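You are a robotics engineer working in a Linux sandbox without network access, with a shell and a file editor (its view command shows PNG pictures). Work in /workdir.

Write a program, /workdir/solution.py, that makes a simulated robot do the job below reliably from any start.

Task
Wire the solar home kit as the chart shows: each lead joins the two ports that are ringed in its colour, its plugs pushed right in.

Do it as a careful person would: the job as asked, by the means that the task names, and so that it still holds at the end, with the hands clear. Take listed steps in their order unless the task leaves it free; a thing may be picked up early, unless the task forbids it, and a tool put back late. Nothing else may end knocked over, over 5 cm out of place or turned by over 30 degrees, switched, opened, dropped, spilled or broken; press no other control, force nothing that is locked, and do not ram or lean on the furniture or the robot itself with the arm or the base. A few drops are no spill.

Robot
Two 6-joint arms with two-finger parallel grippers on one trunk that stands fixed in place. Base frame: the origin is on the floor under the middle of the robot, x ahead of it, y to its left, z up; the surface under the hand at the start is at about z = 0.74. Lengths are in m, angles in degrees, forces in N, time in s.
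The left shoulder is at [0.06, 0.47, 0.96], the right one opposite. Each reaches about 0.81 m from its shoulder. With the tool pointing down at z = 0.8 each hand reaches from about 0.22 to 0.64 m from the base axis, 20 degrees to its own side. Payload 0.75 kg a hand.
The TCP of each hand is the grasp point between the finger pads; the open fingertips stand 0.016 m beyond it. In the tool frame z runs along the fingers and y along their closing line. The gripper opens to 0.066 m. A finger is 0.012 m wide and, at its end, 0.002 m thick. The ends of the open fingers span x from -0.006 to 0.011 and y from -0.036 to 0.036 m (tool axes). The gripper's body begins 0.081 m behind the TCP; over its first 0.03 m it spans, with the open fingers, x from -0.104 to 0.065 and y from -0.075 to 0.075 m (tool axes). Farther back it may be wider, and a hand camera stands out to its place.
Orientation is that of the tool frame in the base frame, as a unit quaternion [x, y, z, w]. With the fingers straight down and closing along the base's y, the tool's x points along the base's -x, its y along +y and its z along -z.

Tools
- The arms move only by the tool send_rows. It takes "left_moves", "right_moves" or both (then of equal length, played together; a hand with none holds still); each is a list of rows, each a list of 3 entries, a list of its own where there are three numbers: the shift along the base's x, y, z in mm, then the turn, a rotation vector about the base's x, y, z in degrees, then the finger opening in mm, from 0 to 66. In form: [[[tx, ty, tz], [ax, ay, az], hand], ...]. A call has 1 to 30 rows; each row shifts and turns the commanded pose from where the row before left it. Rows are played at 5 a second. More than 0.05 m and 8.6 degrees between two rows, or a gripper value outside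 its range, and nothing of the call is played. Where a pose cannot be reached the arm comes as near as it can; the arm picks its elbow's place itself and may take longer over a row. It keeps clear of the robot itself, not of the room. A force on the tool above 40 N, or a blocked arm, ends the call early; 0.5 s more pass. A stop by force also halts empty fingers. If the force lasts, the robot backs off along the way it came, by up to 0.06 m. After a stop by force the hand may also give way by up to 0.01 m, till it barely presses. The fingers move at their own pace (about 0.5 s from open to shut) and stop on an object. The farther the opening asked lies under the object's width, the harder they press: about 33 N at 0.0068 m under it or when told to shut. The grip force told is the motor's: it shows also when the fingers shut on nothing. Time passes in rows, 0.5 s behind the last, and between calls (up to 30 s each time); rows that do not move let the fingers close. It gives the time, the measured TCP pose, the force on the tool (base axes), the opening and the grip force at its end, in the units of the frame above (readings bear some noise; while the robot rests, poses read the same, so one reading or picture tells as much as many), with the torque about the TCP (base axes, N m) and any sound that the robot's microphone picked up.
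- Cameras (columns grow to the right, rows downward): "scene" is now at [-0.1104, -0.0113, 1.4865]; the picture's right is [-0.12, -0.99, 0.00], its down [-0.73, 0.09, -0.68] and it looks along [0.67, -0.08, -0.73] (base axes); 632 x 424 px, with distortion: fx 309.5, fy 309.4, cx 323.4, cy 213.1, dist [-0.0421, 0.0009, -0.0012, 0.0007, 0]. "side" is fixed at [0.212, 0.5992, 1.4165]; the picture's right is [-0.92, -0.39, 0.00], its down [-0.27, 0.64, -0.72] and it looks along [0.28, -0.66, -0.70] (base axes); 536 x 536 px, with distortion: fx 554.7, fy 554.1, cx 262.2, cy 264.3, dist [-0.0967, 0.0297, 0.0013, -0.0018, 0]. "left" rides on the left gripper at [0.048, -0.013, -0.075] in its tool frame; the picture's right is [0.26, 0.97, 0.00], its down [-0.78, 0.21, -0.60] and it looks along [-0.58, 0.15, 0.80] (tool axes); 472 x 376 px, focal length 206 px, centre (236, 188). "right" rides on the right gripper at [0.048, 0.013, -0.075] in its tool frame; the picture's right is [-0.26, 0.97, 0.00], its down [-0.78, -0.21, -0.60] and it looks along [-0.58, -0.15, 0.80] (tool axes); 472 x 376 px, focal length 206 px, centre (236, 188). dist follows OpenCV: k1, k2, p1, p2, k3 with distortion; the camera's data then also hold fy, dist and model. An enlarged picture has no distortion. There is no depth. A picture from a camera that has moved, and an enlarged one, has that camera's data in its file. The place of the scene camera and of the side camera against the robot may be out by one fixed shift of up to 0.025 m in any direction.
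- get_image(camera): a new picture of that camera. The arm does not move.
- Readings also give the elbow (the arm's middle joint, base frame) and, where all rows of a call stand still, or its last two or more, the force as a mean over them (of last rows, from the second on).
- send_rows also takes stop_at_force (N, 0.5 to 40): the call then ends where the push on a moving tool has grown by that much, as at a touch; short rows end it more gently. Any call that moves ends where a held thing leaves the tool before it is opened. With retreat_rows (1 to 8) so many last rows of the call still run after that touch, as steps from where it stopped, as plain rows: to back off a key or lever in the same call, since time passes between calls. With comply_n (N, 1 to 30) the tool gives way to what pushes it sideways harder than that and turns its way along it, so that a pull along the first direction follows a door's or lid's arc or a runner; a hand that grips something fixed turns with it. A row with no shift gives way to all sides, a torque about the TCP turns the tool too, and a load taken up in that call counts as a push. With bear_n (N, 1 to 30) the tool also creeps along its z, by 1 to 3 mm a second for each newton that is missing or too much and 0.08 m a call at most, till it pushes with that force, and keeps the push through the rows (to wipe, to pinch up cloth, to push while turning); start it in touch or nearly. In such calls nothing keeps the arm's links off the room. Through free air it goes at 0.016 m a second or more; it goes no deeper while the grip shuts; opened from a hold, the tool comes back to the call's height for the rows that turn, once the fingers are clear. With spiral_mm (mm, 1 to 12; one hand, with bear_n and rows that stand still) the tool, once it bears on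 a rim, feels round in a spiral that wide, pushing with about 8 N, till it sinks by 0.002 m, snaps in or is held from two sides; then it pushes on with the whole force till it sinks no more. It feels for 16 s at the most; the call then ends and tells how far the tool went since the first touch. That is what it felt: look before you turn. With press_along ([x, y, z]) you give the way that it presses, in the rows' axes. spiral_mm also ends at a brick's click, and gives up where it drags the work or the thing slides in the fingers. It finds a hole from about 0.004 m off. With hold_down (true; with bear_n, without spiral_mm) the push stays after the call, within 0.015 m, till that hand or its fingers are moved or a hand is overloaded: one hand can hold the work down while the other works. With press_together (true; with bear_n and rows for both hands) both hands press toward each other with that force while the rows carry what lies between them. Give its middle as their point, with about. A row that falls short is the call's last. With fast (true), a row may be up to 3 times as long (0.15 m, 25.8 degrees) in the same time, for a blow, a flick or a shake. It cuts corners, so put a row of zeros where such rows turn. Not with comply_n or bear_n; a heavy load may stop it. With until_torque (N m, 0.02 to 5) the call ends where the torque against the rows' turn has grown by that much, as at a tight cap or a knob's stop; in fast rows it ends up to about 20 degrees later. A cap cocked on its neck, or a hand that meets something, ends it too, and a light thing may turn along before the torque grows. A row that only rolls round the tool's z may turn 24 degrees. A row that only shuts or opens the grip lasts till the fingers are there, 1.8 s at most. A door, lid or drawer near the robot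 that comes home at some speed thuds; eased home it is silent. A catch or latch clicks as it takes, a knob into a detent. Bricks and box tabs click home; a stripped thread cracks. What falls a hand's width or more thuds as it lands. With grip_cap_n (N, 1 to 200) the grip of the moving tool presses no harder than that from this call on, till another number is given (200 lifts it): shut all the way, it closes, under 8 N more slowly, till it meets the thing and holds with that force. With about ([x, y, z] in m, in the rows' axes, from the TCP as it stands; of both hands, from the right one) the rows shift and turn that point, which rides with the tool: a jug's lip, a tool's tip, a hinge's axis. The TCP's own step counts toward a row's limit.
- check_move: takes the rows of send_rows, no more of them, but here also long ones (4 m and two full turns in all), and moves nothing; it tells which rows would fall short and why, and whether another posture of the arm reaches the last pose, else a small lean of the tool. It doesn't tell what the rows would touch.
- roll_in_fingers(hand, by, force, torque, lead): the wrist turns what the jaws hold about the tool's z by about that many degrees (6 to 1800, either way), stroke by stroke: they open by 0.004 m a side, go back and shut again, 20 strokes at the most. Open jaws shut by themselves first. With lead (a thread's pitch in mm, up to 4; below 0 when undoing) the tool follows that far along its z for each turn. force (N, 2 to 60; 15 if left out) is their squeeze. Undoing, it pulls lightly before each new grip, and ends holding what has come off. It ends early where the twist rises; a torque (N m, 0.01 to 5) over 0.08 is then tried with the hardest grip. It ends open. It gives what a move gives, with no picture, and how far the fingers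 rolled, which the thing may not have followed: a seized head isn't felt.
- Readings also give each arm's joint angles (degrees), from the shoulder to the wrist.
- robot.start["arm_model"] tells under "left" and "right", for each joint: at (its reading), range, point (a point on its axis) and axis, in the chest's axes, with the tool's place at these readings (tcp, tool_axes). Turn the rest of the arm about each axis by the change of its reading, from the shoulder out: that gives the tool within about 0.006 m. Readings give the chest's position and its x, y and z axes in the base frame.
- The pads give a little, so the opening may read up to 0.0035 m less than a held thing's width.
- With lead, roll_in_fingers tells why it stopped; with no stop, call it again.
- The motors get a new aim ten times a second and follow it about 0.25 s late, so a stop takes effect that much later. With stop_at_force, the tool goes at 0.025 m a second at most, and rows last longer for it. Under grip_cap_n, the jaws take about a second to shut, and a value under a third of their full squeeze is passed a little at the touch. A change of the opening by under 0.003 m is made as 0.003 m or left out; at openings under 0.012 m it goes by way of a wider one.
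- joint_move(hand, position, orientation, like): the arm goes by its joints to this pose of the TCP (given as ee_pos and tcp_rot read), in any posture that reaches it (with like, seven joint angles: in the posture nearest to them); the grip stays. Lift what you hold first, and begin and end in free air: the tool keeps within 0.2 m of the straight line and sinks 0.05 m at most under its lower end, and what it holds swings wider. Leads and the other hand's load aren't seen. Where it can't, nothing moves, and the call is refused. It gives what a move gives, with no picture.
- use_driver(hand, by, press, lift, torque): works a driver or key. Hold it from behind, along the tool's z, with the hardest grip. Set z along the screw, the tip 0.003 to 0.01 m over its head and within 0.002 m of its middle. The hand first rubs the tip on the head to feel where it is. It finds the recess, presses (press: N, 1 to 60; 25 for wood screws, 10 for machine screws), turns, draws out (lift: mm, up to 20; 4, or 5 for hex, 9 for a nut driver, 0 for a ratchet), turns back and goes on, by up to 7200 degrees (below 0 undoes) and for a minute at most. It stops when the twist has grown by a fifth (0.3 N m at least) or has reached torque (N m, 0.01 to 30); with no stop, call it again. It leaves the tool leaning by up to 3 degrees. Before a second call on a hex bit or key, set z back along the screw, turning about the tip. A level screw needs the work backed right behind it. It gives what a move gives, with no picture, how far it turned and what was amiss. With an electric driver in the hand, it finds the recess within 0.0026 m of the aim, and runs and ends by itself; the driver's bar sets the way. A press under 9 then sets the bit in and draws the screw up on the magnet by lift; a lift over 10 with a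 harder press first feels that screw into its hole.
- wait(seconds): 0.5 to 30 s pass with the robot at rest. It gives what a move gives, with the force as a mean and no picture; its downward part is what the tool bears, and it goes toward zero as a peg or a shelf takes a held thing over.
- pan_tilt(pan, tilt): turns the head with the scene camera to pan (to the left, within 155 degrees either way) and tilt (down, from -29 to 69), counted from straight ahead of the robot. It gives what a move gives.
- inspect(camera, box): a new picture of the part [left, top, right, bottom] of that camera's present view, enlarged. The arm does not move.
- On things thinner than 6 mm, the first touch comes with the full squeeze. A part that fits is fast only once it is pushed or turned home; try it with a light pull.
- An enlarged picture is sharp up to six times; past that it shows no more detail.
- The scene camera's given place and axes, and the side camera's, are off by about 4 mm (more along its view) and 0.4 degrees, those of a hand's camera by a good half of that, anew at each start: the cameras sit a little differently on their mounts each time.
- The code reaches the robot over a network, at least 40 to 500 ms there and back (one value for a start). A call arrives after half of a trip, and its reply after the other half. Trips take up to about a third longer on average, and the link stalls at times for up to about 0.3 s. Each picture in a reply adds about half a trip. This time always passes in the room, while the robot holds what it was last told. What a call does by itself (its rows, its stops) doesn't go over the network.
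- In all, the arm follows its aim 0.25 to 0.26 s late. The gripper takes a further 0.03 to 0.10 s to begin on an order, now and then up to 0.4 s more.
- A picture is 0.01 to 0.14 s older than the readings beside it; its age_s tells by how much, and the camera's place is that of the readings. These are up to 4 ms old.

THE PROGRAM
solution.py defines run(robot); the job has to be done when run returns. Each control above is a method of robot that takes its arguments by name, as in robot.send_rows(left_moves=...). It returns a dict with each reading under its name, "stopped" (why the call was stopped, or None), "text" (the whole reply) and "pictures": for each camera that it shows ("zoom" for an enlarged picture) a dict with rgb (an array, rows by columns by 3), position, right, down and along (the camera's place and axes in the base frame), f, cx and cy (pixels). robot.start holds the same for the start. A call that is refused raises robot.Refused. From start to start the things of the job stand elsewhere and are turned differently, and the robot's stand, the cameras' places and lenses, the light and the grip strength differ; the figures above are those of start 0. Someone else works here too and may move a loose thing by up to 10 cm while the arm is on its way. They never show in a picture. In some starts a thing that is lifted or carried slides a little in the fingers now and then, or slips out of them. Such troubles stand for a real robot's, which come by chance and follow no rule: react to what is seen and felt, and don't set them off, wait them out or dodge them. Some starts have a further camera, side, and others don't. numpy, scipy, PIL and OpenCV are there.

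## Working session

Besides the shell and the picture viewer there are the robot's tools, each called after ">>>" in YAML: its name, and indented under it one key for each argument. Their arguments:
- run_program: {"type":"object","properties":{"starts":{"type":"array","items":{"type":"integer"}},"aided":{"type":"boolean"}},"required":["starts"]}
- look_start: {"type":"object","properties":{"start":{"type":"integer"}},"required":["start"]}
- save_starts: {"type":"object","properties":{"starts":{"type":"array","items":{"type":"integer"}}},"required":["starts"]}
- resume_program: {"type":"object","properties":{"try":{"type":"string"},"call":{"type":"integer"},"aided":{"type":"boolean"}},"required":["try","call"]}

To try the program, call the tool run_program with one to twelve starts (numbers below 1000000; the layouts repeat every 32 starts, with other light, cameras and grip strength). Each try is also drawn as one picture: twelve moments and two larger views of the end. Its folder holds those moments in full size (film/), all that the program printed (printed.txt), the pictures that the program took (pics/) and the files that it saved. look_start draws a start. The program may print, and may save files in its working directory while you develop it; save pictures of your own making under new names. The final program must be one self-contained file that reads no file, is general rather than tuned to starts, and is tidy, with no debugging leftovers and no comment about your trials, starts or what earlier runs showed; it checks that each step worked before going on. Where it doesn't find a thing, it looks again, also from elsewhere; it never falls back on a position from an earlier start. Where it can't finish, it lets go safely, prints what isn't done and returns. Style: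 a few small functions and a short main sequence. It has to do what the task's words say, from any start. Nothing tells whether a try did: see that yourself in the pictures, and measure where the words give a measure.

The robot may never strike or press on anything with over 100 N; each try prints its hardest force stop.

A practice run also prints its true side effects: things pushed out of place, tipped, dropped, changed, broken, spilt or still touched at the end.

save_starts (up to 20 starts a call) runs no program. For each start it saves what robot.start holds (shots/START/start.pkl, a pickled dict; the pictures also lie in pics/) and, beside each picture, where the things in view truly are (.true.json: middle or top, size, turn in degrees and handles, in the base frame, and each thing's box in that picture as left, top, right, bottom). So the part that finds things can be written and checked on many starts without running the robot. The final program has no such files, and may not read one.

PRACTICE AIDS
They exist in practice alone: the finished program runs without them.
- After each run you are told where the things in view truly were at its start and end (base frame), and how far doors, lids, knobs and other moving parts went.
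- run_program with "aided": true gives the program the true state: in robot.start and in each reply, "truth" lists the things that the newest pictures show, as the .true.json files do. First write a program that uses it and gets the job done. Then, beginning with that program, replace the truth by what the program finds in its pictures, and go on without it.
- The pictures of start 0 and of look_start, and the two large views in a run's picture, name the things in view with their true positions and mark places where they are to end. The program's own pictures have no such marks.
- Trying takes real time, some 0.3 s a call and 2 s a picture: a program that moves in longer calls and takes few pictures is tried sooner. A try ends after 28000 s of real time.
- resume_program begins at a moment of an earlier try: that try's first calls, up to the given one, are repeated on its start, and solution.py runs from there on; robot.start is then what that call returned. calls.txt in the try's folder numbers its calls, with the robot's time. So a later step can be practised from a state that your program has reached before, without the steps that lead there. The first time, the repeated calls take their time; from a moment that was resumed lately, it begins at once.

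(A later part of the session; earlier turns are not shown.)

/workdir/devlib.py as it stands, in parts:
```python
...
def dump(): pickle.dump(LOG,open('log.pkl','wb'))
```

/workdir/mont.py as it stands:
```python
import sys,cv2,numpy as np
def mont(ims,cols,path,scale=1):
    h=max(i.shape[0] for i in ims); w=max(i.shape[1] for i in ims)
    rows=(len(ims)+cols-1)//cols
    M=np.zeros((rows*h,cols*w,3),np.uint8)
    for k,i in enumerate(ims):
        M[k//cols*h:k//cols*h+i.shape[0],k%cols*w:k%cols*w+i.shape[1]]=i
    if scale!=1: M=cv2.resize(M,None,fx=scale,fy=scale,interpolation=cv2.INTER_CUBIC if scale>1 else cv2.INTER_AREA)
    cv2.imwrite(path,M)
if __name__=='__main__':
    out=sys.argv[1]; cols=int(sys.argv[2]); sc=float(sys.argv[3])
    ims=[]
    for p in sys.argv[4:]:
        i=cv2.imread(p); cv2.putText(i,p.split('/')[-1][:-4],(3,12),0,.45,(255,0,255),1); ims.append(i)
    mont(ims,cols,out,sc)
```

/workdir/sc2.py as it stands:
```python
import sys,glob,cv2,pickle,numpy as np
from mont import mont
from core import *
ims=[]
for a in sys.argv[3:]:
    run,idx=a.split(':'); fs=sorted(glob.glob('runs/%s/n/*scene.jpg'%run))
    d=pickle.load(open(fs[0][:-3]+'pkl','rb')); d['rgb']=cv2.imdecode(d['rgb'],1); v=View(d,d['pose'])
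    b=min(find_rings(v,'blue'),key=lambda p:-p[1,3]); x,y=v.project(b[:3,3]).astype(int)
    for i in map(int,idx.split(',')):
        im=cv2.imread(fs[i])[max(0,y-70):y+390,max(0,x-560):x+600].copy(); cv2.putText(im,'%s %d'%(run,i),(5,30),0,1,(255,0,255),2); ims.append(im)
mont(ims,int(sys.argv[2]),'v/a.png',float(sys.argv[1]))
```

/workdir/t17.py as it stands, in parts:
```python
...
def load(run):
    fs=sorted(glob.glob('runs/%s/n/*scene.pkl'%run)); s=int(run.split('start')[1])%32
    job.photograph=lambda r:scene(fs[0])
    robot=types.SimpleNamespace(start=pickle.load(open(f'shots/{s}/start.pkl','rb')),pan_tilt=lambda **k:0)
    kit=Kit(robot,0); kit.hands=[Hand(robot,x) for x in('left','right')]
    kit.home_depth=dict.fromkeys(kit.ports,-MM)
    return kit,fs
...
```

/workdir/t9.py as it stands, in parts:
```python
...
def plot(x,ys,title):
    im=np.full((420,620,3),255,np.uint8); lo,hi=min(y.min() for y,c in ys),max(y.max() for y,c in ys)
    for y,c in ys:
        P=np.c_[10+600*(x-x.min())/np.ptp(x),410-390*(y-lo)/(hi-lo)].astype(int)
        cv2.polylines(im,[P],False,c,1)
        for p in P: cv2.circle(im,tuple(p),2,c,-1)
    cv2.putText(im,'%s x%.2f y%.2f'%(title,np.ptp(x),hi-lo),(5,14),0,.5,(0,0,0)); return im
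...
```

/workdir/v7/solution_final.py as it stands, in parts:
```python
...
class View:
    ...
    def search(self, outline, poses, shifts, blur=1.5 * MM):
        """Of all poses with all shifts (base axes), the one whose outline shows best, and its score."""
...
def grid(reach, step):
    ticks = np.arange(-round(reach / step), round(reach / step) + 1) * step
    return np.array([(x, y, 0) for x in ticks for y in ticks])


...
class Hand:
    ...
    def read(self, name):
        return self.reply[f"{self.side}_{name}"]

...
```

```bash
cd /workdir && cat > t48.py <<'E'
import sys,glob,re,collections,pickle
import numpy as np
np.set_printoptions(precision=1,suppress=True,linewidth=200)
def vec(l): return np.array(re.search(r'\[([^\]]*)\]',l).group(1).split(),float)
rows=[]
for pat in sys.argv[1:]:
  for f in sorted(glob.glob(pat+'/dev.txt')):
    job=None
    for l in open(f):
        if l.startswith('JOB'):
            w=l.split(); job=(w[1],round(int(w[6])/15)*15,w[2],int(w[3])) if w[5]=='port' else None; drift=[];seen=[];n=0;names=[]
        elif not job: continue
        elif '_port seen' in l: drift.append(vec(l)[:3]); seen.append(float(l.split('seen=')[1].split()[0])); names.append(l.split()[0])
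        elif l.startswith('  gap'): last=vec(l)
        elif l.startswith('  push'):
            if l.startswith('  push 0'): n+=1; rows.append(dict(f=f,job=job,n=n,drift=np.array(drift),seen=list(seen),names=list(names),last=last,p=[],ok=False,after=None))
            rows[-1]['p'].append(vec(l)); rows[-1]['ok']|=l.strip().endswith('True')
        elif l.startswith('NB unsnapped'): rows[-1]['after']=vec(l)
pickle.dump(rows,open('push.pkl','wb'))
g=collections.defaultdict(list)
for r in rows:
    if r['n']==1: g[r['job'][:3]+(r['ok'],)].append(r)
for k in sorted(g):
    v=g[k]
    if len(v)<3: continue
    d=np.array([r['drift'][1:].sum(0) for r in v]); e=np.array([r['p'][-1][:3] for r in v]); s=np.array([r['last'][:3] for r in v]); m=np.array([r['p'][min(2,len(r['p'])-1)][:3] for r in v])
    print(k,len(v),'drift',d.mean(0),d.std(0),'last',s.mean(0),s.std(0),'p6',m.mean(0),m.std(0),'end',e.mean(0),e.std(0),'F',np.mean([3*len(r['p'])-3 for r in v]).round(),'seen %.2f %.2f'%(np.mean([r['seen'][0] for r in v]),np.mean([r['seen'][-1] for r in v])))
E
python3 t48.py 'runs/039*' 'runs/04[01245]*'
```

```text
('blue', -135, 'left', True) 7 drift [ 1.2  0.4 -0.2] [0.8 0.3 0.4] last [-2.7 -0.  -0.4] [0.8 0.5 0.5] p6 [2.7 0.1 0.1] [1.3 0.9 0.6] end [ 9.9 -0.1  0.2] [0.7 0.8 0.4] F 18.0 seen 0.67 0.38
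('blue', -135, 'right', False) 5 drift [ 0.5 -0.3 -0.4] [0.3 0.1 0.3] last [-2.1 -0.1 -0.1] [0.4 0.5 0.4] p6 [ 4.1 -0.4 -0.5] [0.7 0.3 1.7] end [13.4 -0.5  1. ] [5.1 0.9 2.6] F 21.0 seen 0.76 0.48
('blue', -135, 'right', True) 57 drift [ 0.5 -0.2 -0.3] [0.5 0.5 0.5] last [-2.4 -0.   0.1] [0.7 0.4 0.4] p6 [3.9 0.1 0.1] [0.9 0.4 0.5] end [10.3  0.2  0.4] [0.9 0.6 0.5] F 17.0 seen 0.71 0.45
('blue', 0, 'left', True) 36 drift [ 0.8  0.2 -0.4] [0.5 0.5 0.5] last [-2.6  0.  -0.1] [0.8 0.4 0.6] p6 [ 3.2 -0.   0.1] [1.1 0.6 0.6] end [10.1  0.3  0.2] [0.9 0.6 0.7] F 16.0 seen 0.69 0.40
('blue', 0, 'right', False) 5 drift [ 0.6 -0.2 -0.5] [0.7 0.4 0.4] last [-2.2  0.   0.1] [0.9 0.4 0.2] p6 [ 2.6  0.3 -0.9] [1.5 1.2 2. ] end [ 7.2  1.4 -1.3] [5.6 1.  2.1] F 22.0 seen 0.64 0.41
('blue', 0, 'right', True) 36 drift [ 0.9 -0.2 -0.5] [0.7 0.5 0.6] last [-2.2  0.1 -0.1] [0.9 0.4 0.3] p6 [3.  0.2 0.2] [1.1 0.6 0.6] end [9.9 0.3 0.4] [1.1 0.7 0.7] F 18.0 seen 0.59 0.37
('green', -210, 'right', False) 5 drift [ 0.7 -0.   0.1] [0.3 0.2 0.3] last [-1.9 -0.1 -0.5] [0.9 0.5 0.5] p6 [ 3.5 -0.2 -0.2] [1.2 0.5 0.5] end [13.2 -0.1  1.9] [3.4 1.  0.6] F 25.0 seen 0.77 0.53
('green', -210, 'right', True) 63 drift [ 0.5 -0.2 -0.3] [0.4 0.5 0.4] last [-2.5  0.1  0. ] [0.7 0.4 0.3] p6 [ 3.9 -0.1  0. ] [0.8 0.4 0.6] end [10.9 -0.1  0.1] [0.6 0.6 0.5] F 17.0 seen 0.73 0.47
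('green', -30, 'left', True) 10 drift [ 0.6  0.2 -0.3] [0.6 0.4 0.6] last [-2.7 -0.2 -0.1] [0.6 0.2 0.5] p6 [ 3.5 -0.1  0.2] [0.8 0.4 0.6] end [10.1  0.1  0.4] [0.9 0.5 0.6] F 16.0 seen 0.69 0.41
('green', -30, 'right', False) 8 drift [ 1.5 -0.6 -0.4] [1.4 0.2 0.5] last [-2.3  0.2  0.1] [0.7 0.4 0.5] p6 [ 1.5  0.1 -1.6] [1.5 1.7 1.6] end [ 4.9  0.1 -0.4] [4.7 1.7 2.4] F 16.0 seen 0.53 0.33
('green', -30, 'right', True) 53 drift [ 1.  -0.3 -0.6] [0.7 0.6 0.6] last [-2.4 -0.1 -0.1] [0.7 0.4 0.4] p6 [3.1 0.3 0.2] [1.2 0.6 0.7] end [9.8 0.3 0.4] [0.8 0.8 0.8] F 17.0 seen 0.64 0.38
('red', 30, 'left', False) 5 drift [ 0.9 -0.2 -0.2] [0.4 0.6 0.4] last [-2.3  0.1 -0. ] [0.8 0.3 0.3] p6 [ 0.8 -0.9 -0.7] [1.  0.6 0.6] end [ 2.2 -1.1 -0.7] [2.4 0.8 0.3] F 17.0 seen 0.67 0.40
('red', 30, 'left', True) 38 drift [ 0.8  0.3 -0.6] [0.5 0.4 0.5] last [-2.7 -0.1 -0.1] [0.8 0.4 0.4] p6 [ 2.6 -0.3  0.3] [1.5 0.5 1. ] end [ 9.5 -0.   0.7] [0.8 0.7 0.8] F 16.0 seen 0.68 0.41
('red', 30, 'right', True) 19 drift [ 0.7 -0.1 -0.3] [0.5 0.5 0.6] last [-2.4 -0.  -0. ] [0.8 0.4 0.3] p6 [3.  0.2 0.5] [0.8 0.4 0.5] end [9.1 0.4 0.5] [0.9 0.6 0.6] F 15.0 seen 0.67 0.40
('red', 150, 'left', True) 60 drift [ 0.8  0.3 -0.5] [0.5 0.5 0.5] last [-2.3  0.  -0. ] [0.8 0.4 0.4] p6 [ 2.8 -0.3  0.2] [1.1 0.4 0.8] end [ 9.8 -0.2  0.5] [0.7 0.7 0.6] F 17.0 seen 0.72 0.41
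('white', -285, 'right', False) 20 drift [ 1.2 -0.3 -0.7] [1.2 0.4 0.5] last [-2.6  0.1  0. ] [0.7 0.6 0.7] p6 [ 1.7 -0.2 -0.9] [1.4 1.7 1.2] end [ 4.7 -0.4 -0.6] [6.1 1.8 1.7] F 14.0 seen 0.81 0.54
('white', -285, 'right', True) 54 drift [ 1.3 -0.3 -0.7] [1.  0.5 0.6] last [-2.5  0.1  0.1] [0.7 0.4 0.4] p6 [2.2 0.5 0.2] [1.2 0.8 0.7] end [9.8 0.1 0.4] [1.1 0.6 0.7] F 17.0 seen 0.78 0.51
('white', -60, 'left', True) 8 drift [ 1.1  0.3 -0.4] [0.7 0.3 0.3] last [-2.3  0.   0.2] [0.5 0.5 0.4] p6 [ 2.2 -0.1  0. ] [1.  0.7 0.5] end [9.5 0.1 0.6] [0.6 0.6 0.6] F 19.0 seen 0.80 0.47
('white', -60, 'right', False) 19 drift [ 1.2 -0.3 -0.6] [0.7 0.5 0.6] last [-2.2 -0.1  0.1] [0.7 0.4 0.4] p6 [ 0.9  1.1 -2.4] [1.4 1.4 2. ] end [ 3.5  0.9 -0.6] [3.7 1.1 3.5] F 14.0 seen 0.70 0.43
('white', -60, 'right', True) 41 drift [ 0.9 -0.3 -0.4] [0.6 0.4 0.5] last [-2.6  0.1  0.1] [0.8 0.5 0.4] p6 [ 2.5  0.7 -0.1] [1.  0.7 0.9] end [ 9.8 -0.   0.8] [0.8 0.7 0.9] F 20.0 seen 0.74 0.50
('yellow', 60, 'left', False) 4 drift [ 1.2  0.  -0.6] [0.8 0.4 0.8] last [-2.1 -0.3  0.5] [0.4 0.7 0.6] p6 [ 0.9  1.7 -1. ] [1.7 3.8 0.3] end [3.8 1.4 0. ] [3.1 4.  1.8] F 16.0 seen 0.63 0.37
('yellow', 60, 'left', True) 58 drift [ 1.   0.2 -0.5] [0.4 0.4 0.5] last [-2.6 -0.1  0. ] [0.7 0.4 0.5] p6 [ 2.6 -0.3  0.3] [1.3 0.5 0.8] end [ 9.4 -0.2  0.6] [0.9 0.7 0.6] F 16.0 seen 0.68 0.41
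('yellow', 60, 'right', True) 7 drift [ 0.7 -0.3 -0.5] [0.4 0.3 0.7] last [-3.2  0.2  0. ] [0.3 0.3 0.5] p6 [3.2 0.5 0.6] [0.7 0.5 0.8] end [9.7 0.5 0.7] [0.3 0.6 0.6] F 18.0 seen 0.67 0.42
('yellow', 270, 'left', False) 7 drift [ 1.3  0.4 -0.8] [1.1 0.5 0.5] last [-2.9  0.1 -0.1] [0.8 0.4 0.7] p6 [ 0.3  0.1 -2.3] [2.  1.2 1.2] end [ 1.8  0.  -2.2] [3.3 1.2 1.2] F 12.0 seen 0.74 0.44
('yellow', 270, 'left', True) 57 drift [ 0.9  0.2 -0.6] [0.6 0.5 0.4] last [-2.6 -0.1  0.1] [0.8 0.4 0.4] p6 [ 1.6 -0.3  0.1] [1.3 0.6 1. ] end [ 9.8 -0.1  0.4] [0.8 0.7 0.6] F 17.0 seen 0.78 0.43
```

```bash
cd /workdir && cat > t49.py <<'E'
import pickle,numpy as np
import matplotlib; matplotlib.use('Agg')
import matplotlib.pyplot as P
rows=pickle.load(open('push.pkl','rb'))
fig,ax=P.subplots(2,4,figsize=(18,9))
for i,wh in enumerate((True,False)):
  for r in rows:
    if (r['job'][0]=='white')!=wh: continue
    p=np.array(r['p']); deep=p[:,0].max()
    c='g' if r['ok'] else 'r' if deep<2.5 else 'b'
    for j,q in enumerate((r['last'],p[0],p[min(1,len(p)-1)])):
        ax[i,j].plot(q[1],q[2],'.',color=c,ms=5 if r['ok'] else 10)
    ax[i,3].plot(p[0][0],r['drift'][1:].sum(0)[0],'.',color=c,ms=5 if r['ok'] else 10)
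  for j,t in enumerate(('last','p0','p3')): ax[i,j].set_xlim(-4,4);ax[i,j].set_ylim(-4,4);ax[i,j].grid();ax[i,j].set_title(t)
P.tight_layout();P.savefig('v/a.png',dpi=75)
E
python3 t49.py
```

```text
Traceback (most recent call last):
  File "/workdir/t49.py", line 2, in <module>
    import matplotlib; matplotlib.use('Agg')
    ^^^^^^^^^^^^^^^^^
ModuleNotFoundError: No module named 'matplotlib'
```

View /workdir/v/a.png

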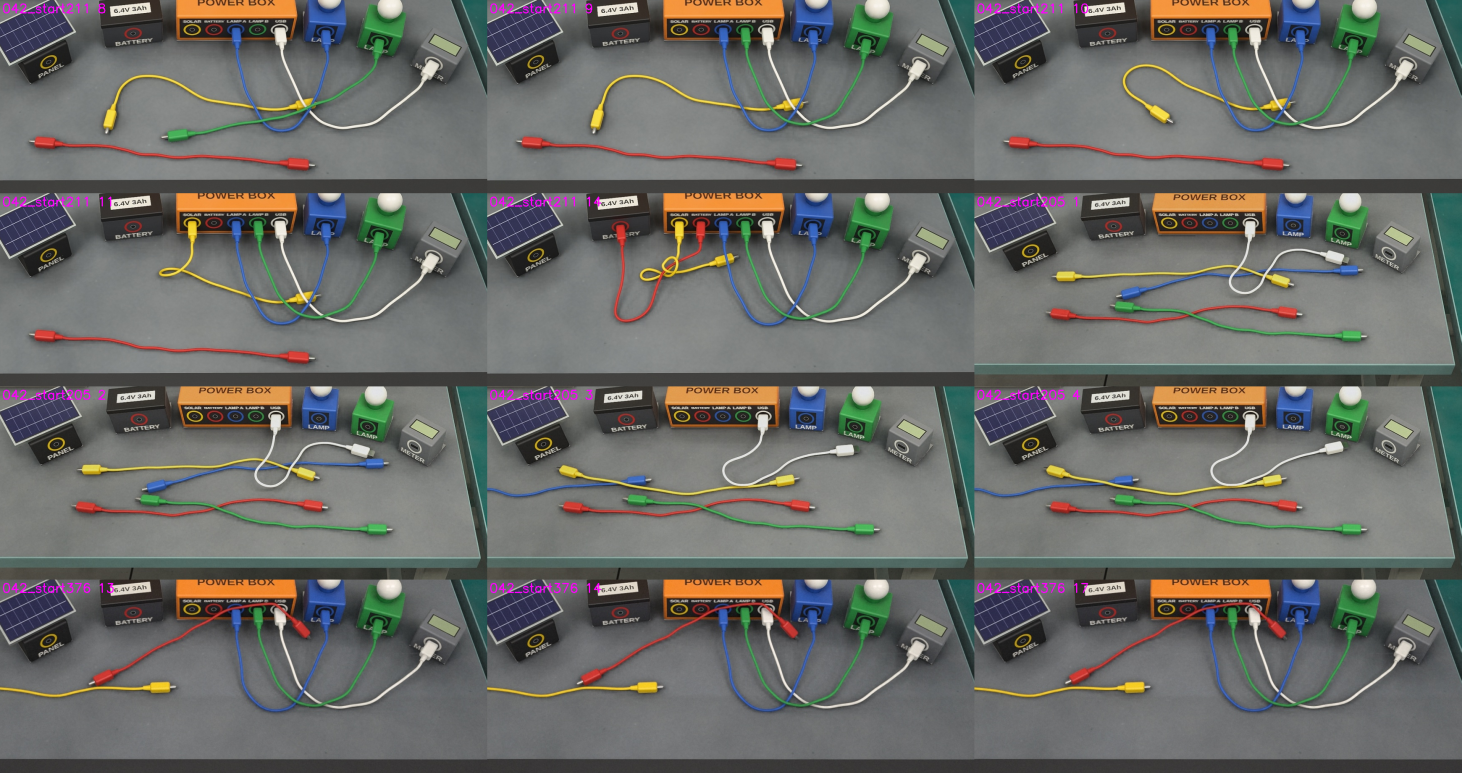

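```bash
cd /workdir && cat > t49.py <<'E'
import pickle,numpy as np,cv2
rows=pickle.load(open('push.pkl','rb'))
S=40;W=8*S
im=np.full((2*W,4*W,3),255,np.uint8)
for i in range(2):
  for j in range(4):
    for t in range(8):
        c=(0,0,0) if t==0 else (150,150,150) if t==4 else (225,225,225)
        cv2.line(im,(j*W+t*S,i*W),(j*W+t*S,i*W+W),c);cv2.line(im,(j*W,i*W+t*S),(j*W+W,i*W+t*S),c)
    cv2.putText(im,('white ','round ')[i]+('last y,z','p0 y,z','p3 y,z','p0 x, drift x')[j],(j*W+5,i*W+18),0,.55,(0,0,0),1)
for ok in (True,False):
  for r in rows:
    if r['ok']!=ok: continue
    i=int(r['job'][0]!='white')
    p=np.array(r['p']); deep=p[:,0].max()
    c=(0,170,0) if r['ok'] else (0,0,255) if deep<2.5 else (255,0,0)
    for j,q in enumerate((r['last'][1:3],p[0][1:3],p[min(1,len(p)-1)][1:3],(p[0][0],r['drift'][1:].sum(0)[0]))):
        x,y=np.clip(q,-3.9,3.9)+np.random.uniform(-.05,.05,2)
        cv2.circle(im,(int(j*W+W/2+x*S),int(i*W+W/2-y*S)),2 if ok else 3,c,-1)
cv2.imwrite('v/a.png',im)
E
python3 t49.py
```

```text
(no output)
```

View /workdir/v/a.png

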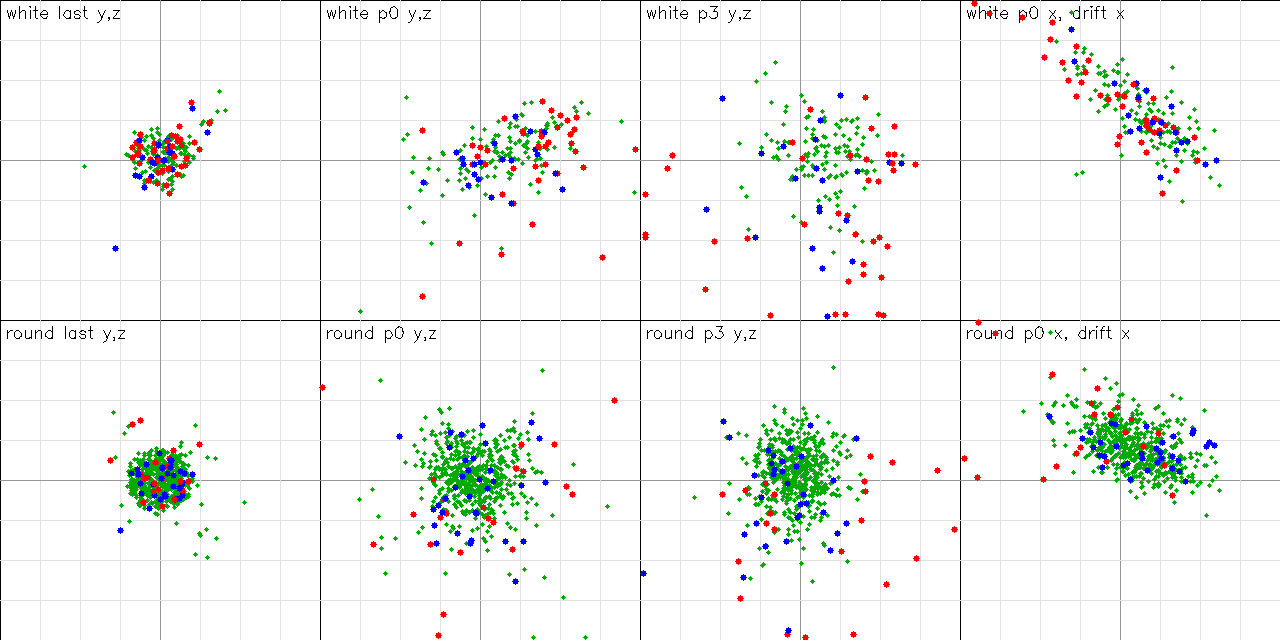

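```bash
cd /workdir && ls runs/045_start543/n | sed -n 1,6p; python3 - <<'E'
import cv2,glob
from mont import mont
fs=[glob.glob('runs/045_start543/n/%03d_*.jpg'%i)[0] for i in (55,57,61,68,69,70,36,37,115)]
ims=[]
for f in fs:
    im=cv2.imread(f); cv2.putText(im,f.split('/')[-1],(5,30),0,1,(255,0,255),2); ims.append(im)
print(ims[0].shape)
mont(ims,3,'v/a.png',480/ims[0].shape[1])
E
```

```text
001_fingers.jpg
001_fingers.pkl
002_box.jpg
002_box.pkl
003_fingers.jpg
003_fingers.pkl
(376, 472, 3)
```

View /workdir/v/a.png

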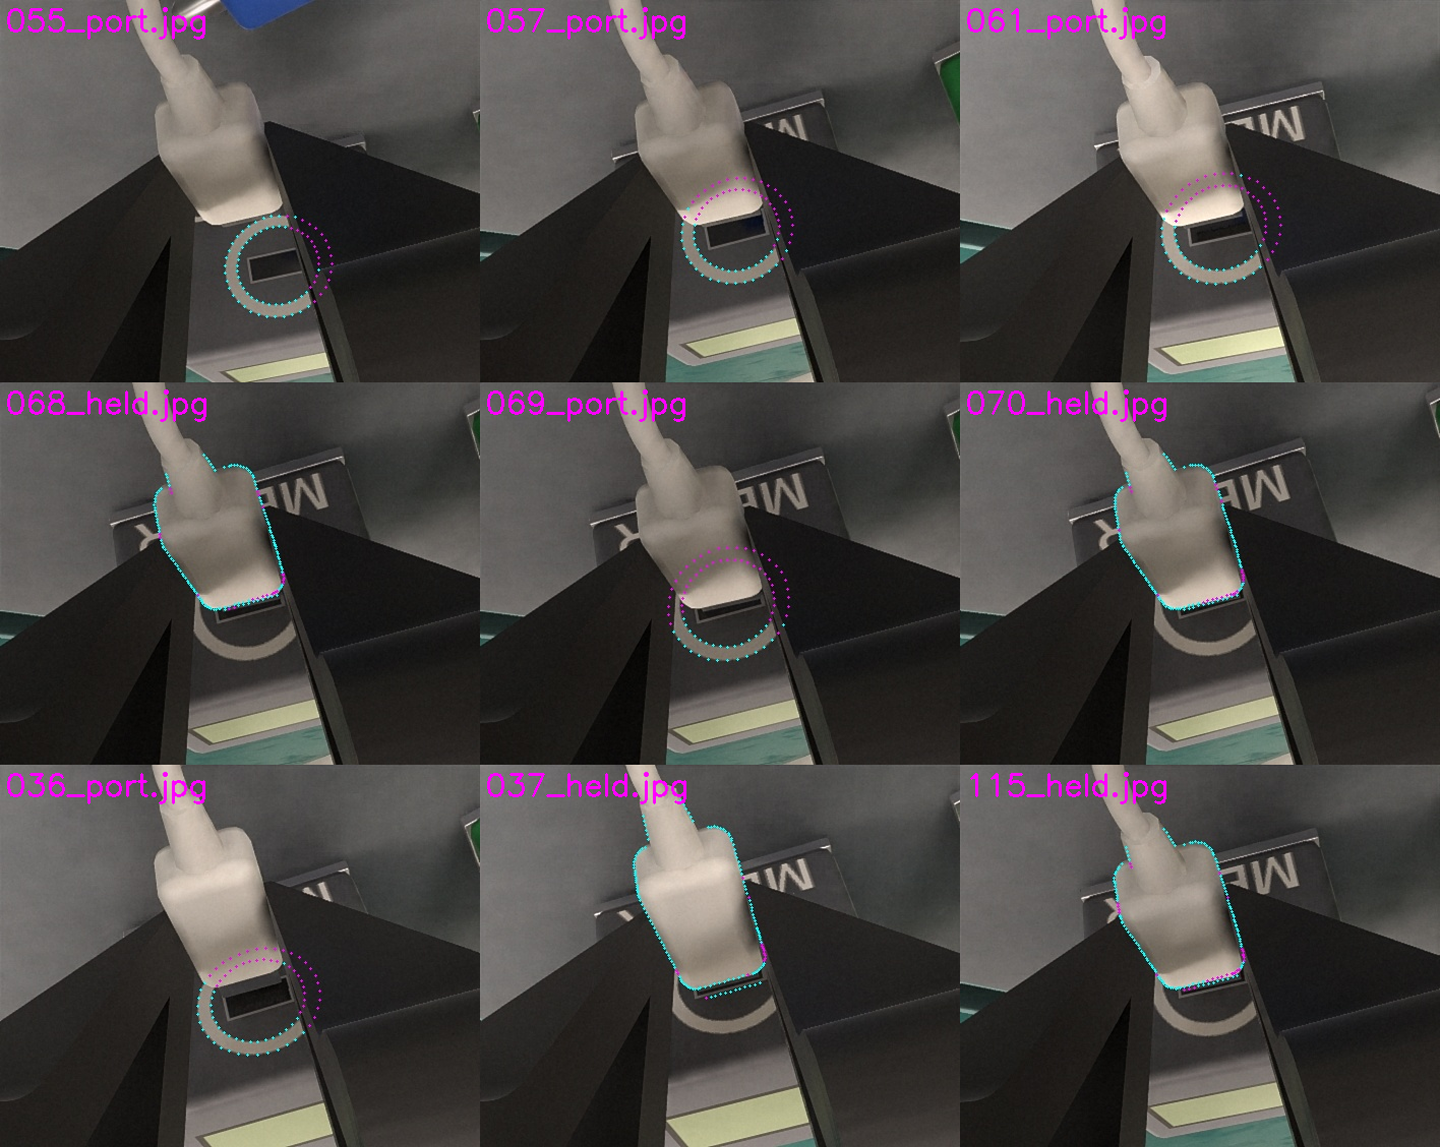

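```bash
cd /workdir && cat > t50.py <<'E'
import sys,glob
for pat in sys.argv[1:]:
  for f in sorted(glob.glob(pat+'/dev.txt')):
    s=[]
    for l in open(f):
        if l.startswith('JOB'):
            w=l.split(); s.append(w[1][0]+{'port':'','spot':'s','pull':'p','tug':'t','aside':'a'}[w[5]])
        elif l.startswith('TROUBLE') and s and not s[-1].endswith('!'): s[-1]+='!'
    nd='NOT DONE' if 'Not done' in open(f.replace('dev.txt','printed.txt')).read() else ''
    print(f.split('/')[1][:3],f.split('/')[1][9:],'L%d'%(int(f.split('/')[1][9:])%32),' '.join(s),nd)
E
python3 t50.py 'runs/039*' 'runs/04[0145]*'
```

```text
039 133 L5 w w bp bs b b gp gs g g yp y y r r 
039 134 L6 w w bp b b gp gs g g yp y y r r 
039 135 L7 w w bp b b g g yp y y r r 
039 136 L8 w w bp bs b b gp gs g g yp y y r r 
039 137 L9 w w bp b b! b b g g yp y y rp r r 
039 138 L10 w w bp bp bs b b gp gs g g yp y y r r 
039 140 L12 w w w bp bs b b gp gs g g yp y y r r 
039 144 L16 w w bp bs b b gp gs g g yp y y r r 
039 146 L18 w w bp b b gp! gp gs g g yp y y r r 
039 150 L22 w w bp b b! b! b! gp gs g g b yp y y r r 
039 157 L29 w w bp bs b b g g yp y y rp rp r r 
039 159 L31 w w bp b b gp gs g g yp y y rp r r 
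040 163 L3 w w w bp b b b w g g yp y y rp rp rp rs r r r! r 
040 173 L13 w ws w bp b b g g yp y y rp r r 
040 174 L14 w w bp b b gp! g g yp yp y y rp rp rp r r 
040 179 L19 w w bp b b gp gp g g yp y y r r! r 
040 180 L20 w w bp b b b gp g g yp y y r r 
040 181 L21 w w bp b b gp g g g yp y y y r r 
040 183 L23 w w bp b b gp g g yp y y r r 
040 184 L24 w w bp b b! b! b! gp g g b r r yp yp y y b! r gp r! gp! gp! y r! gp r gp gp! b gp! y b b gp r gp! NOT DONE
040 185 L25 w w bp bs b b g g yp y y rt! rt rp rp r r 
040 186 L26 b b wp b b ws w w gp g g! g yp y y r r 
040 187 L27 w w bp b b b g g yp y y r r 
040 188 L28 w w gp g g! g bp bs b b yp y y r r 
041 182 L22 w w bp b b! bt b gp gs g g yp y y r r 
041 206 L14 w w bp b b gp g g yp y y rp rp rp rp r r 
041 216 L24 w w bp b b! bt b gp g g b r yp y y rt r 
041 218 L26 b b wp wp ws w w gp gs g g yp y y rp rp r r 
041 220 L28 w w gp g g bp bs b b yp y y r r 
041 248 L24 w w bp b b gp! gp! gp! gp! gp g g rp r r yp yp y y w 
041 280 L24 w w bp b b! bt! bt b! gp! gp! gp! bt rp r r yp! yp! yp y yt y gp! gp! g g y y b bt r b! bt! bt y NOT DONE
041 312 L24 w w bp b b! bt b gp g g rp! r r yp y y r r 
044 524 L12 w w bp bs b b gp gs g g yp y y r r 
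044 525 L13 w ws w bp b b g g yp y y rp r r 
044 526 L14 w! w w bp b b gp! g! g g g yp y y rp rp rp r r 
044 527 L15 w w w! w bp b b gp gs g g yp y y r r 
044 528 L16 w w bp bs b b gp gs g g yp y y r r wt! w 
044 529 L17 w w bp bs b b gp gs g g y r r yt y 
044 530 L18 w w bp b b gp gs g g yp yp y y r r 
044 531 L19 w w bp b b gp gp g g y! y y r r 
044 532 L20 w w bp b b gp g g yp y y r r 
044 533 L21 w w bp b b gp g g g yp y y r r 
045 534 L22 w w w bp b b! b gp gs g g g yp y y rp r r 
045 535 L23 w w bp b b gp g g yp y y r r 
045 536 L24 w w w! w bp b b gp! gp g g rp r r yp yp y y 
045 537 L25 w w bp bs b b g g yp y y rt! rt rt rp rp r r 
045 538 L26 b b wp ws w w gp gs g g yp y y rp rp r r 
045 539 L27 w! w w bp b b g g yp y y r r 
045 540 L28 w w! w gs g g w bp bs b b yp y y r r 
045 541 L29 w w bp bs b b g g yp y y rp rp rp r r 
045 542 L30 w! w w bp b b gp gs g g yp y y r r 
045 543 L31 w! w! w! b bs bs b g g wp g yp y y wp wp ws r r wp wp wp wp wp NOT DONE
```

```bash
cd /workdir && python3 sc2.py 0.44 3 044_start526:14,15,16 045_start541:12,13,14 045_start543:19,20,21 045_start543:22,23,24 2>&1 | tail -3
```

```text
(no output)
```

View /workdir/v/a.png

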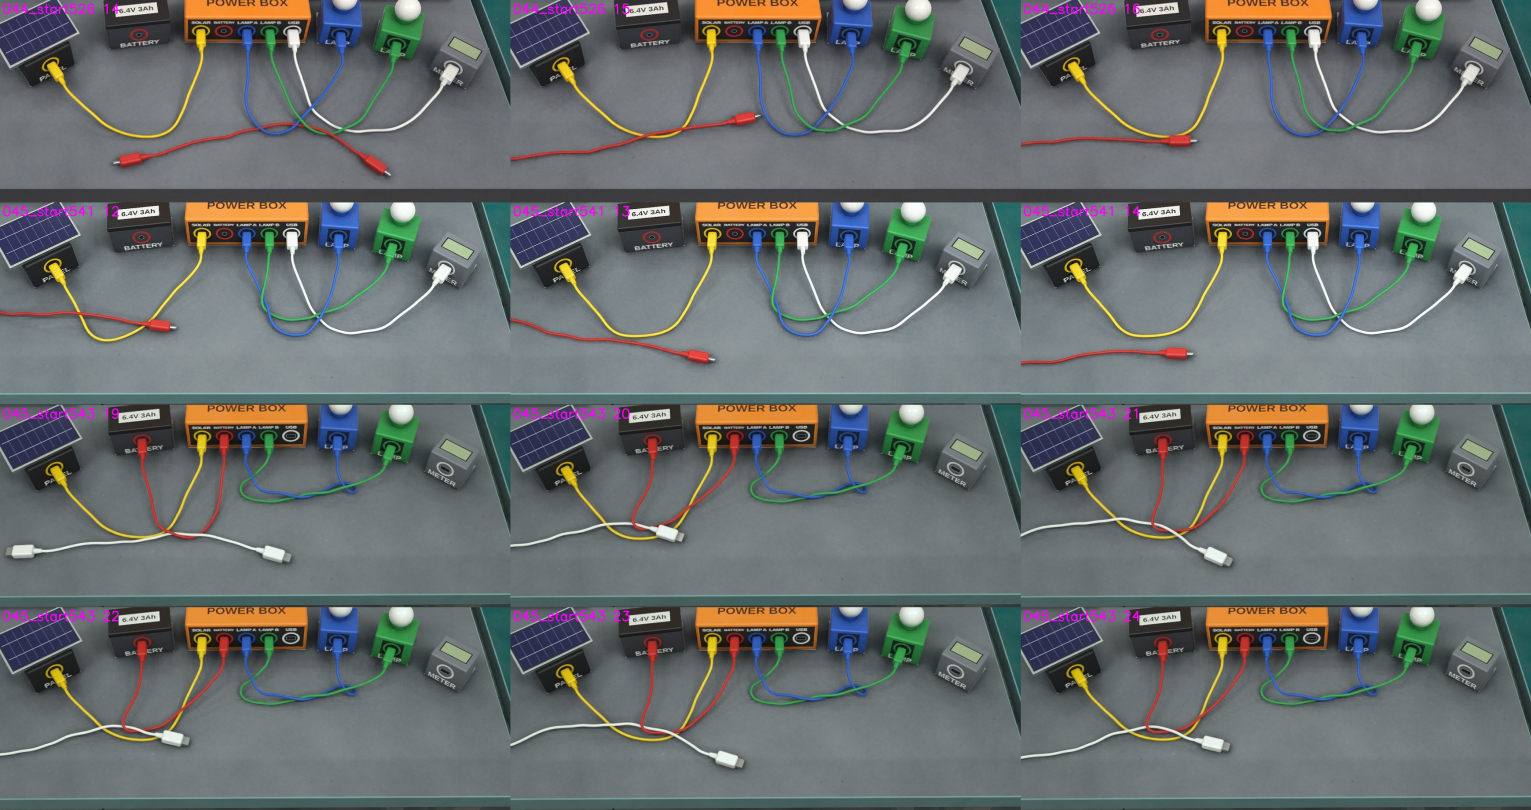

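```bash
cd /workdir && diff v7/core.py v8/core.py; cat t40.py t41.py t42.py
```

```text
305a306,311
> def breaks(cord):
>     """The cells between the pieces of a cord, where something lies across it."""
>     count, pieces = cv2.connectedComponents(np.uint8(cord))
>     return sum(cv2.dilate(np.uint8(pieces == piece), disc(17)) for piece in range(1, count)) > 1
> 
> 
# cache cord masks of all surveys
from t17 import *
job.log=arm.log=lambda *a:None
import os
os.makedirs('cc',exist_ok=True)
for d in sorted(sum([glob.glob(g) for g in sys.argv[1:]],[])):
    run=d.split('/')[1]
    if os.path.exists('cc/%s.pkl'%run): continue
    kit,fs=load(run); out=[]
    for f in fs:
        v=scene(f); v.pose=kit.camera
        out.append({c:np.packbits(find_cord(v,c,kit.in_front)) for c in COLOURS})
    pickle.dump(out,open('cc/%s.pkl'%run,'wb'))
import pickle,sys,glob,numpy as np,cv2
from core import *
def masks(run): return [{c:np.unpackbits(m[c])[:550*1200].reshape(550,1200).astype(bool) for c in COLOURS} for m in pickle.load(open('cc/%s.pkl'%run,'rb'))]
def covers(cords,colour,size=17):
    count,pieces=cv2.connectedComponents(np.uint8(cords[colour]))
    gaps=sum(cv2.dilate(np.uint8(pieces==k),disc(size)) for k in range(1,count))>1
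    return {o:int(np.sum(gaps&cords[o])) for o in COLOURS if o!=colour and np.sum(gaps&cords[o])>3}
def text(cords): return ' '.join('%s<%s'%(c[0],''.join('%s%d'%(o[0],n) for o,n in covers(cords,c).items())) for c in COLOURS if covers(cords,c))
if __name__=='__main__':
    if len(sys.argv)>2:
        M=masks(sys.argv[1])
        for i in eval(sys.argv[2]): print(i,text(M[i]))
    else:
        for f in sorted(glob.glob('cc/%s.pkl'%sys.argv[1]),key=lambda f:int(f.split('start')[1][:-4])%32):
            run=f[3:-4]; print(int(run.split('start')[1])%32,run,text(masks(run)[0]))
from t41 import *
import re
for f in sorted(glob.glob('cc/%s.pkl'%sys.argv[1]),key=lambda f:int(f.split('start')[1][:-4])%32):
    run=f[3:-4]; M=masks(run); L=open('runs/%s/dev.txt'%run).read().split('\npinned')[1:]; out=[]
    for i,(m,l) in enumerate(zip(M,L)):
        ins=set(x[0] for x in re.search(r'\nin(.*)',l)[1].split()); j=re.search(r'\nJOB (.*)',l)
        if not j: continue
        w=j[1].split(); cv=covers(m,w[0]); kind={'port':'P','spot':'S','pull':'u','tug':'t','aside':'A'}[w[4]]
        out.append(w[0][0]+kind+('<'+''.join(o[0].upper() if o[0] in ins else o[0] for o in cv) if cv else '')+('!' if 'TROUBLE' in l else ''))
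    print(int(run.split('start')[1])%32,run[-3:],' '.join(out))
```

```bash
cd /workdir && timeout 570 python3 t40.py 'runs/04[45]*' && python3 t42.py '04[45]*' && python3 t42.py '039*'; python3 t42.py '040*'; python3 t42.py '041*'
```

```text
12 524 wP wP bu<W bS bP bP gu<yBW gS gP<r gP yu<BGW yP yP rP rP
13 525 wP wS wP bu<yW bP<y bP<y gP gP yu<rB yP yP ru rP rP<Y
14 526 wP! wP wP bu<W bP bP gu! gP<yr! gP gP<r gP<r yu<BG yP yP ru<B ru ru rP rP
15 527 wP wP wP! wP bu<W bP bP gu<B gS gP gP yu<BGW yP yP rP rP
16 528 wP<y wP<y bu<yW bS<y bP<y bP<y gu gS gP gP<B yu<BG yP yP rP rP wt<BG! wP<BG
17 529 wP wP bu<yW bS bP bP gu<yBW gS gP gP<y yP rP rP yt<R yP
18 530 wP wP bu<W bP bP gu<BW gS gP gP yu<BG yu<BG yP yP rP rP
19 531 wP wP bu<gW bP bP gu<BW gu<yB gP gP yP<BGW! yP<BG yP rP rP
20 532 wP wP bu<W bP bP gu<W gP gP yu<BG yP yP rP rP
21 533 wP wP bu<W bP bP gu<BW gP gP gP yu<BGW yP yP<r rP rP
22 534 wP wP wP bu<W bP bP! bP gu<yBW gS gP gP gP yu<BGW yP yP ru rP rP
23 535 wP wP bu<W bP bP gu gP gP<yB yu<BG yP yP rP rP
24 536 wP<r wP<rb wP<yr! wP<r bu bP bP gu<BW! gu<BW gP gP ru<yBG rP rP yu<BG yu yP yP
25 537 wP wP bu<W bS<y bP bP gP gP yu<BGW yP yP rt<YB! rt<YB rt<YB ru<YBG ru rP rP
26 538 bP<w bP<w wu<B wS<y wP wP gu gS gP gP yu<G yP yP ru<G ru rP rP
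27 539 wP! wP wP bu<W bP bP gP gP yu<BG yP yP rP rP
28 540 wP<g wP<g! wP<g gS<bW gP<W gP wP bu<GW bS bP bP yu<B yP yP rP rP
29 541 wP wP bu<W bS bP bP gP<r gP<r yu<BGW yP yP ru<B ru ru rP rP
30 542 wP! wP wP bu<W bP bP gu gS gP gP yu<BG yP yP rP rP
31 543 wP! wP! wP! bP<w bS<yw bS<yw bP<yw gP<w gP<w wu gP<B yu<w yP<w yP<w wu<Y wu wS rP<w rP<w wu<YR wu<R wu<R wu<R wu<R
5 133 wP wP bu<W bS bP bP gu<W gS gP gP<yB yu<B yP yP rP rP
6 134 wP wP bu<W bP bP gu<BW gS gP gP yu<BG yP yP rP rP
7 135 wP wP bu<W bP bP gP gP yu<GW yP yP rP rP
8 136 wP wP bu<W bS bP bP gu gS gP gP yu<BG yP yP rP rP
9 137 wP wP bu<W bP bP! bP bP gP<r gP<yr yu<BG yP yP ru rP rP
10 138 wP<b wP bu<W bu<yW bS bP bP gu<yBW gS gP gP yu<BG yP yP rP rP
12 140 wP wP wP bu<W bS bP bP gu<BW gS gP gP yu<BG yP yP rP rP
16 144 wP<y wP<y bu<yW bS<y bP<y bP<y gu gS gP gP yu<B yP yP rP rP
18 146 wP wP bu<W bP<y bP gu<yBW! gu<yBW gS<y gP gP yu<BGW yP yP rP rP
22 150 wP wP bu<W bP bP! bP! bP! gu<yB gS gP gP bP<yG yu<BG yP yP rP rP
29 157 wP wP bu<W bS<y bP bP gP<r gP<r yu<B yP yP ru<BG ru rP rP
31 159 wP wP bu<W bP bP gu<B gS gP gP yu<BG yP yP ru rP rP
3 163 wP wP wP bu<W bP bP bP wP<B gP<r gP<B yu<BG yP yP ru ru ru rS rP rP rP! rP
13 173 wP wS wP bu<yW bP<y bP<y gP gP yu<rB yP yP ru rP rP<Y
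14 174 wP wP bu<W bP bP gu<rW! gP<r gP<r yu<r yu<rB yP yP ru<G ru ru rP rP
19 179 wP wP bu<gW bP bP gu<BW gu<yB gP<y gP yu<BG yP yP rP rP! rP
20 180 wP wP bu<W bP bP bP gu<W gP gP yu<BG yP yP rP rP
21 181 wP wP bu<W bP bP gu<BW gP gP gP yu<BGW yP yP yP rP rP
23 183 wP wP bu<W bP bP gu gP gP yu<BG yP yP rP rP
24 184 wP<r wP<r bu bP bP! bP! bP! gu<rB gP<r gP<r bP<rG rP<G rP yu<Bg yu<W yP yP bP<g! rP<Y gu rP<YB! gu<YR! gu! yP rP! gu<YR rP gu<Y gu<Y! bP<Y gu<B! yP<g bP<Y bP<Y gu<Y rP<Y gu<YR!
25 185 wP wP bu<W bS bP bP gP gP yu<BGW yP yP rt<YB! rt<YB ru<YBGW ru rP rP
26 186 bP<w bP<w wu<B bP bP wS wP wP gu gP gP! gP yu<G yP yP rP rP
27 187 wP wP bu<W bP bP bP gP gP yu<BG yP yP rP rP
28 188 wP<g wP<g gu<W gP gP! gP bu<GW bS bP bP yu<B yP yP rP rP
14 206 wP wP bu<W bP bP gu<W gP<r gP<r yu<BG yP yP ru<BG ru<BG ru ru rP rP
22 182 wP wP bu<W bP bP! bt bP gu<yBW gS gP gP yu<BGW yP yP rP rP
24 216 wP<r wP<r bu bP bP! bt bP gu<yB gP<r gP<r bP<rG rP yu<B yP yP rt<B rP<B
24 248 wP<r wP<r bu bP bP gu<yBW! gu<yBW! gu<yBW! gu<yBW! gu<yBW gP gP ru<yBG rP rP yu yu yP yP wP<BG
24 312 wP<r wP<r bu bP bP! bt bP gu<yrBW gP<r gP<r ru<G! rP rP yu<G yP yP rP rP
24 280 wP<r wP<r bu bP bP! bt! bt bP! gu<rB! gu<rB! gu<rB! bt ru rP rP yu<RBg! yu<RBg! yu<RBg yP<RB yt<RB yP<RB gu<YRW! gu<YRW! gP<YW gP<YRW yP<R yP<R bP<YRG bt<YG rP<G bP<G! bt<YG! bt<YRG yP
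26 218 bP<w bP<w wu<B wu wS wP wP gu gS gP gP yu<rGW yP yP ru<G ru rP rP
28 220 wP<g wP<g gu<W gP gP bu<G bS bP bP yu<B yP yP rP rP
```

```bash
cd /workdir && python3 sc2.py 0.44 3 044_start531:0,5,6,7,9,10 044_start529:0,8,9,10,12,13 2>&1 | tail -3; grep  "JOB\|TROUBLE\|pinned\|loose\|spot " runs/044_start531/dev.txt | tail -32 | cut -c1-170
```

```text
pinned green yellow
loose y:310,173,98,c0.0 y:334,-168,-84,c6.0 r:276,194,83,c0.0 r:242,-145,-95,c0.0 g:380,-265,-86,c0.0 g:300,45,146,c2.3
  spot [-165.  165.] 104
JOB green right 20 0 pull c11.1
pinned green yellow
loose y:310,173,98,c0.0 y:334,-168,-84,c5.9 r:276,195,84,c0.0 r:242,-145,-95,c0.0 g:290,88,104,c0.3 g:374,-242,-78,c0.0
  spot [-150.  405.] 97
JOB green left 20 8 pull c2.7
pinned yellow
loose y:310,173,98,c3.4 y:334,-167,-85,c5.9 r:242,-145,-95,c0.0 r:276,195,84,c0.0 g:302,332,96,c0.0 g:345,-6,-82,c0.1
JOB green right 10 8 port -212 0 c5.8
pinned yellow
loose y:314,118,163,c0.0 y:334,-167,-86,c12.7 r:242,-145,-95,c0.0 r:276,195,83,c0.0 g:286,14,98,c0.0
JOB green right 20 0 port -32 0 c1.1
pinned yellow
loose y:314,118,163,c0.0 y:334,-167,-85,c6.1 r:276,195,83,c0.0 r:242,-145,-95,c0.0
JOB yellow right 20 0 port 66 0 c31.7
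TROUBLE carry the fingers have not closed on the yellow plug alone
pinned yellow
loose y:314,118,162,c0.0 y:336,-168,-86,c7.5 r:242,-145,-95,c0.0 r:276,195,83,c0.0
JOB yellow left 20 0 port 275 0 c32.6
pinned
loose y:376,-64,-91,c4.5 r:276,195,83,c0.0 r:242,-145,-95,c0.0
JOB yellow left 30 0 port 66 0 c7.5
pinned
loose r:276,195,83,c0.0 r:242,-145,-95,c0.0
JOB red left 20 0 port 155 0 c3.9
pinned
loose r:240,-162,-93,c0.0
JOB red right 20 -8 port 33 0 c2.1
pinned
loose
```

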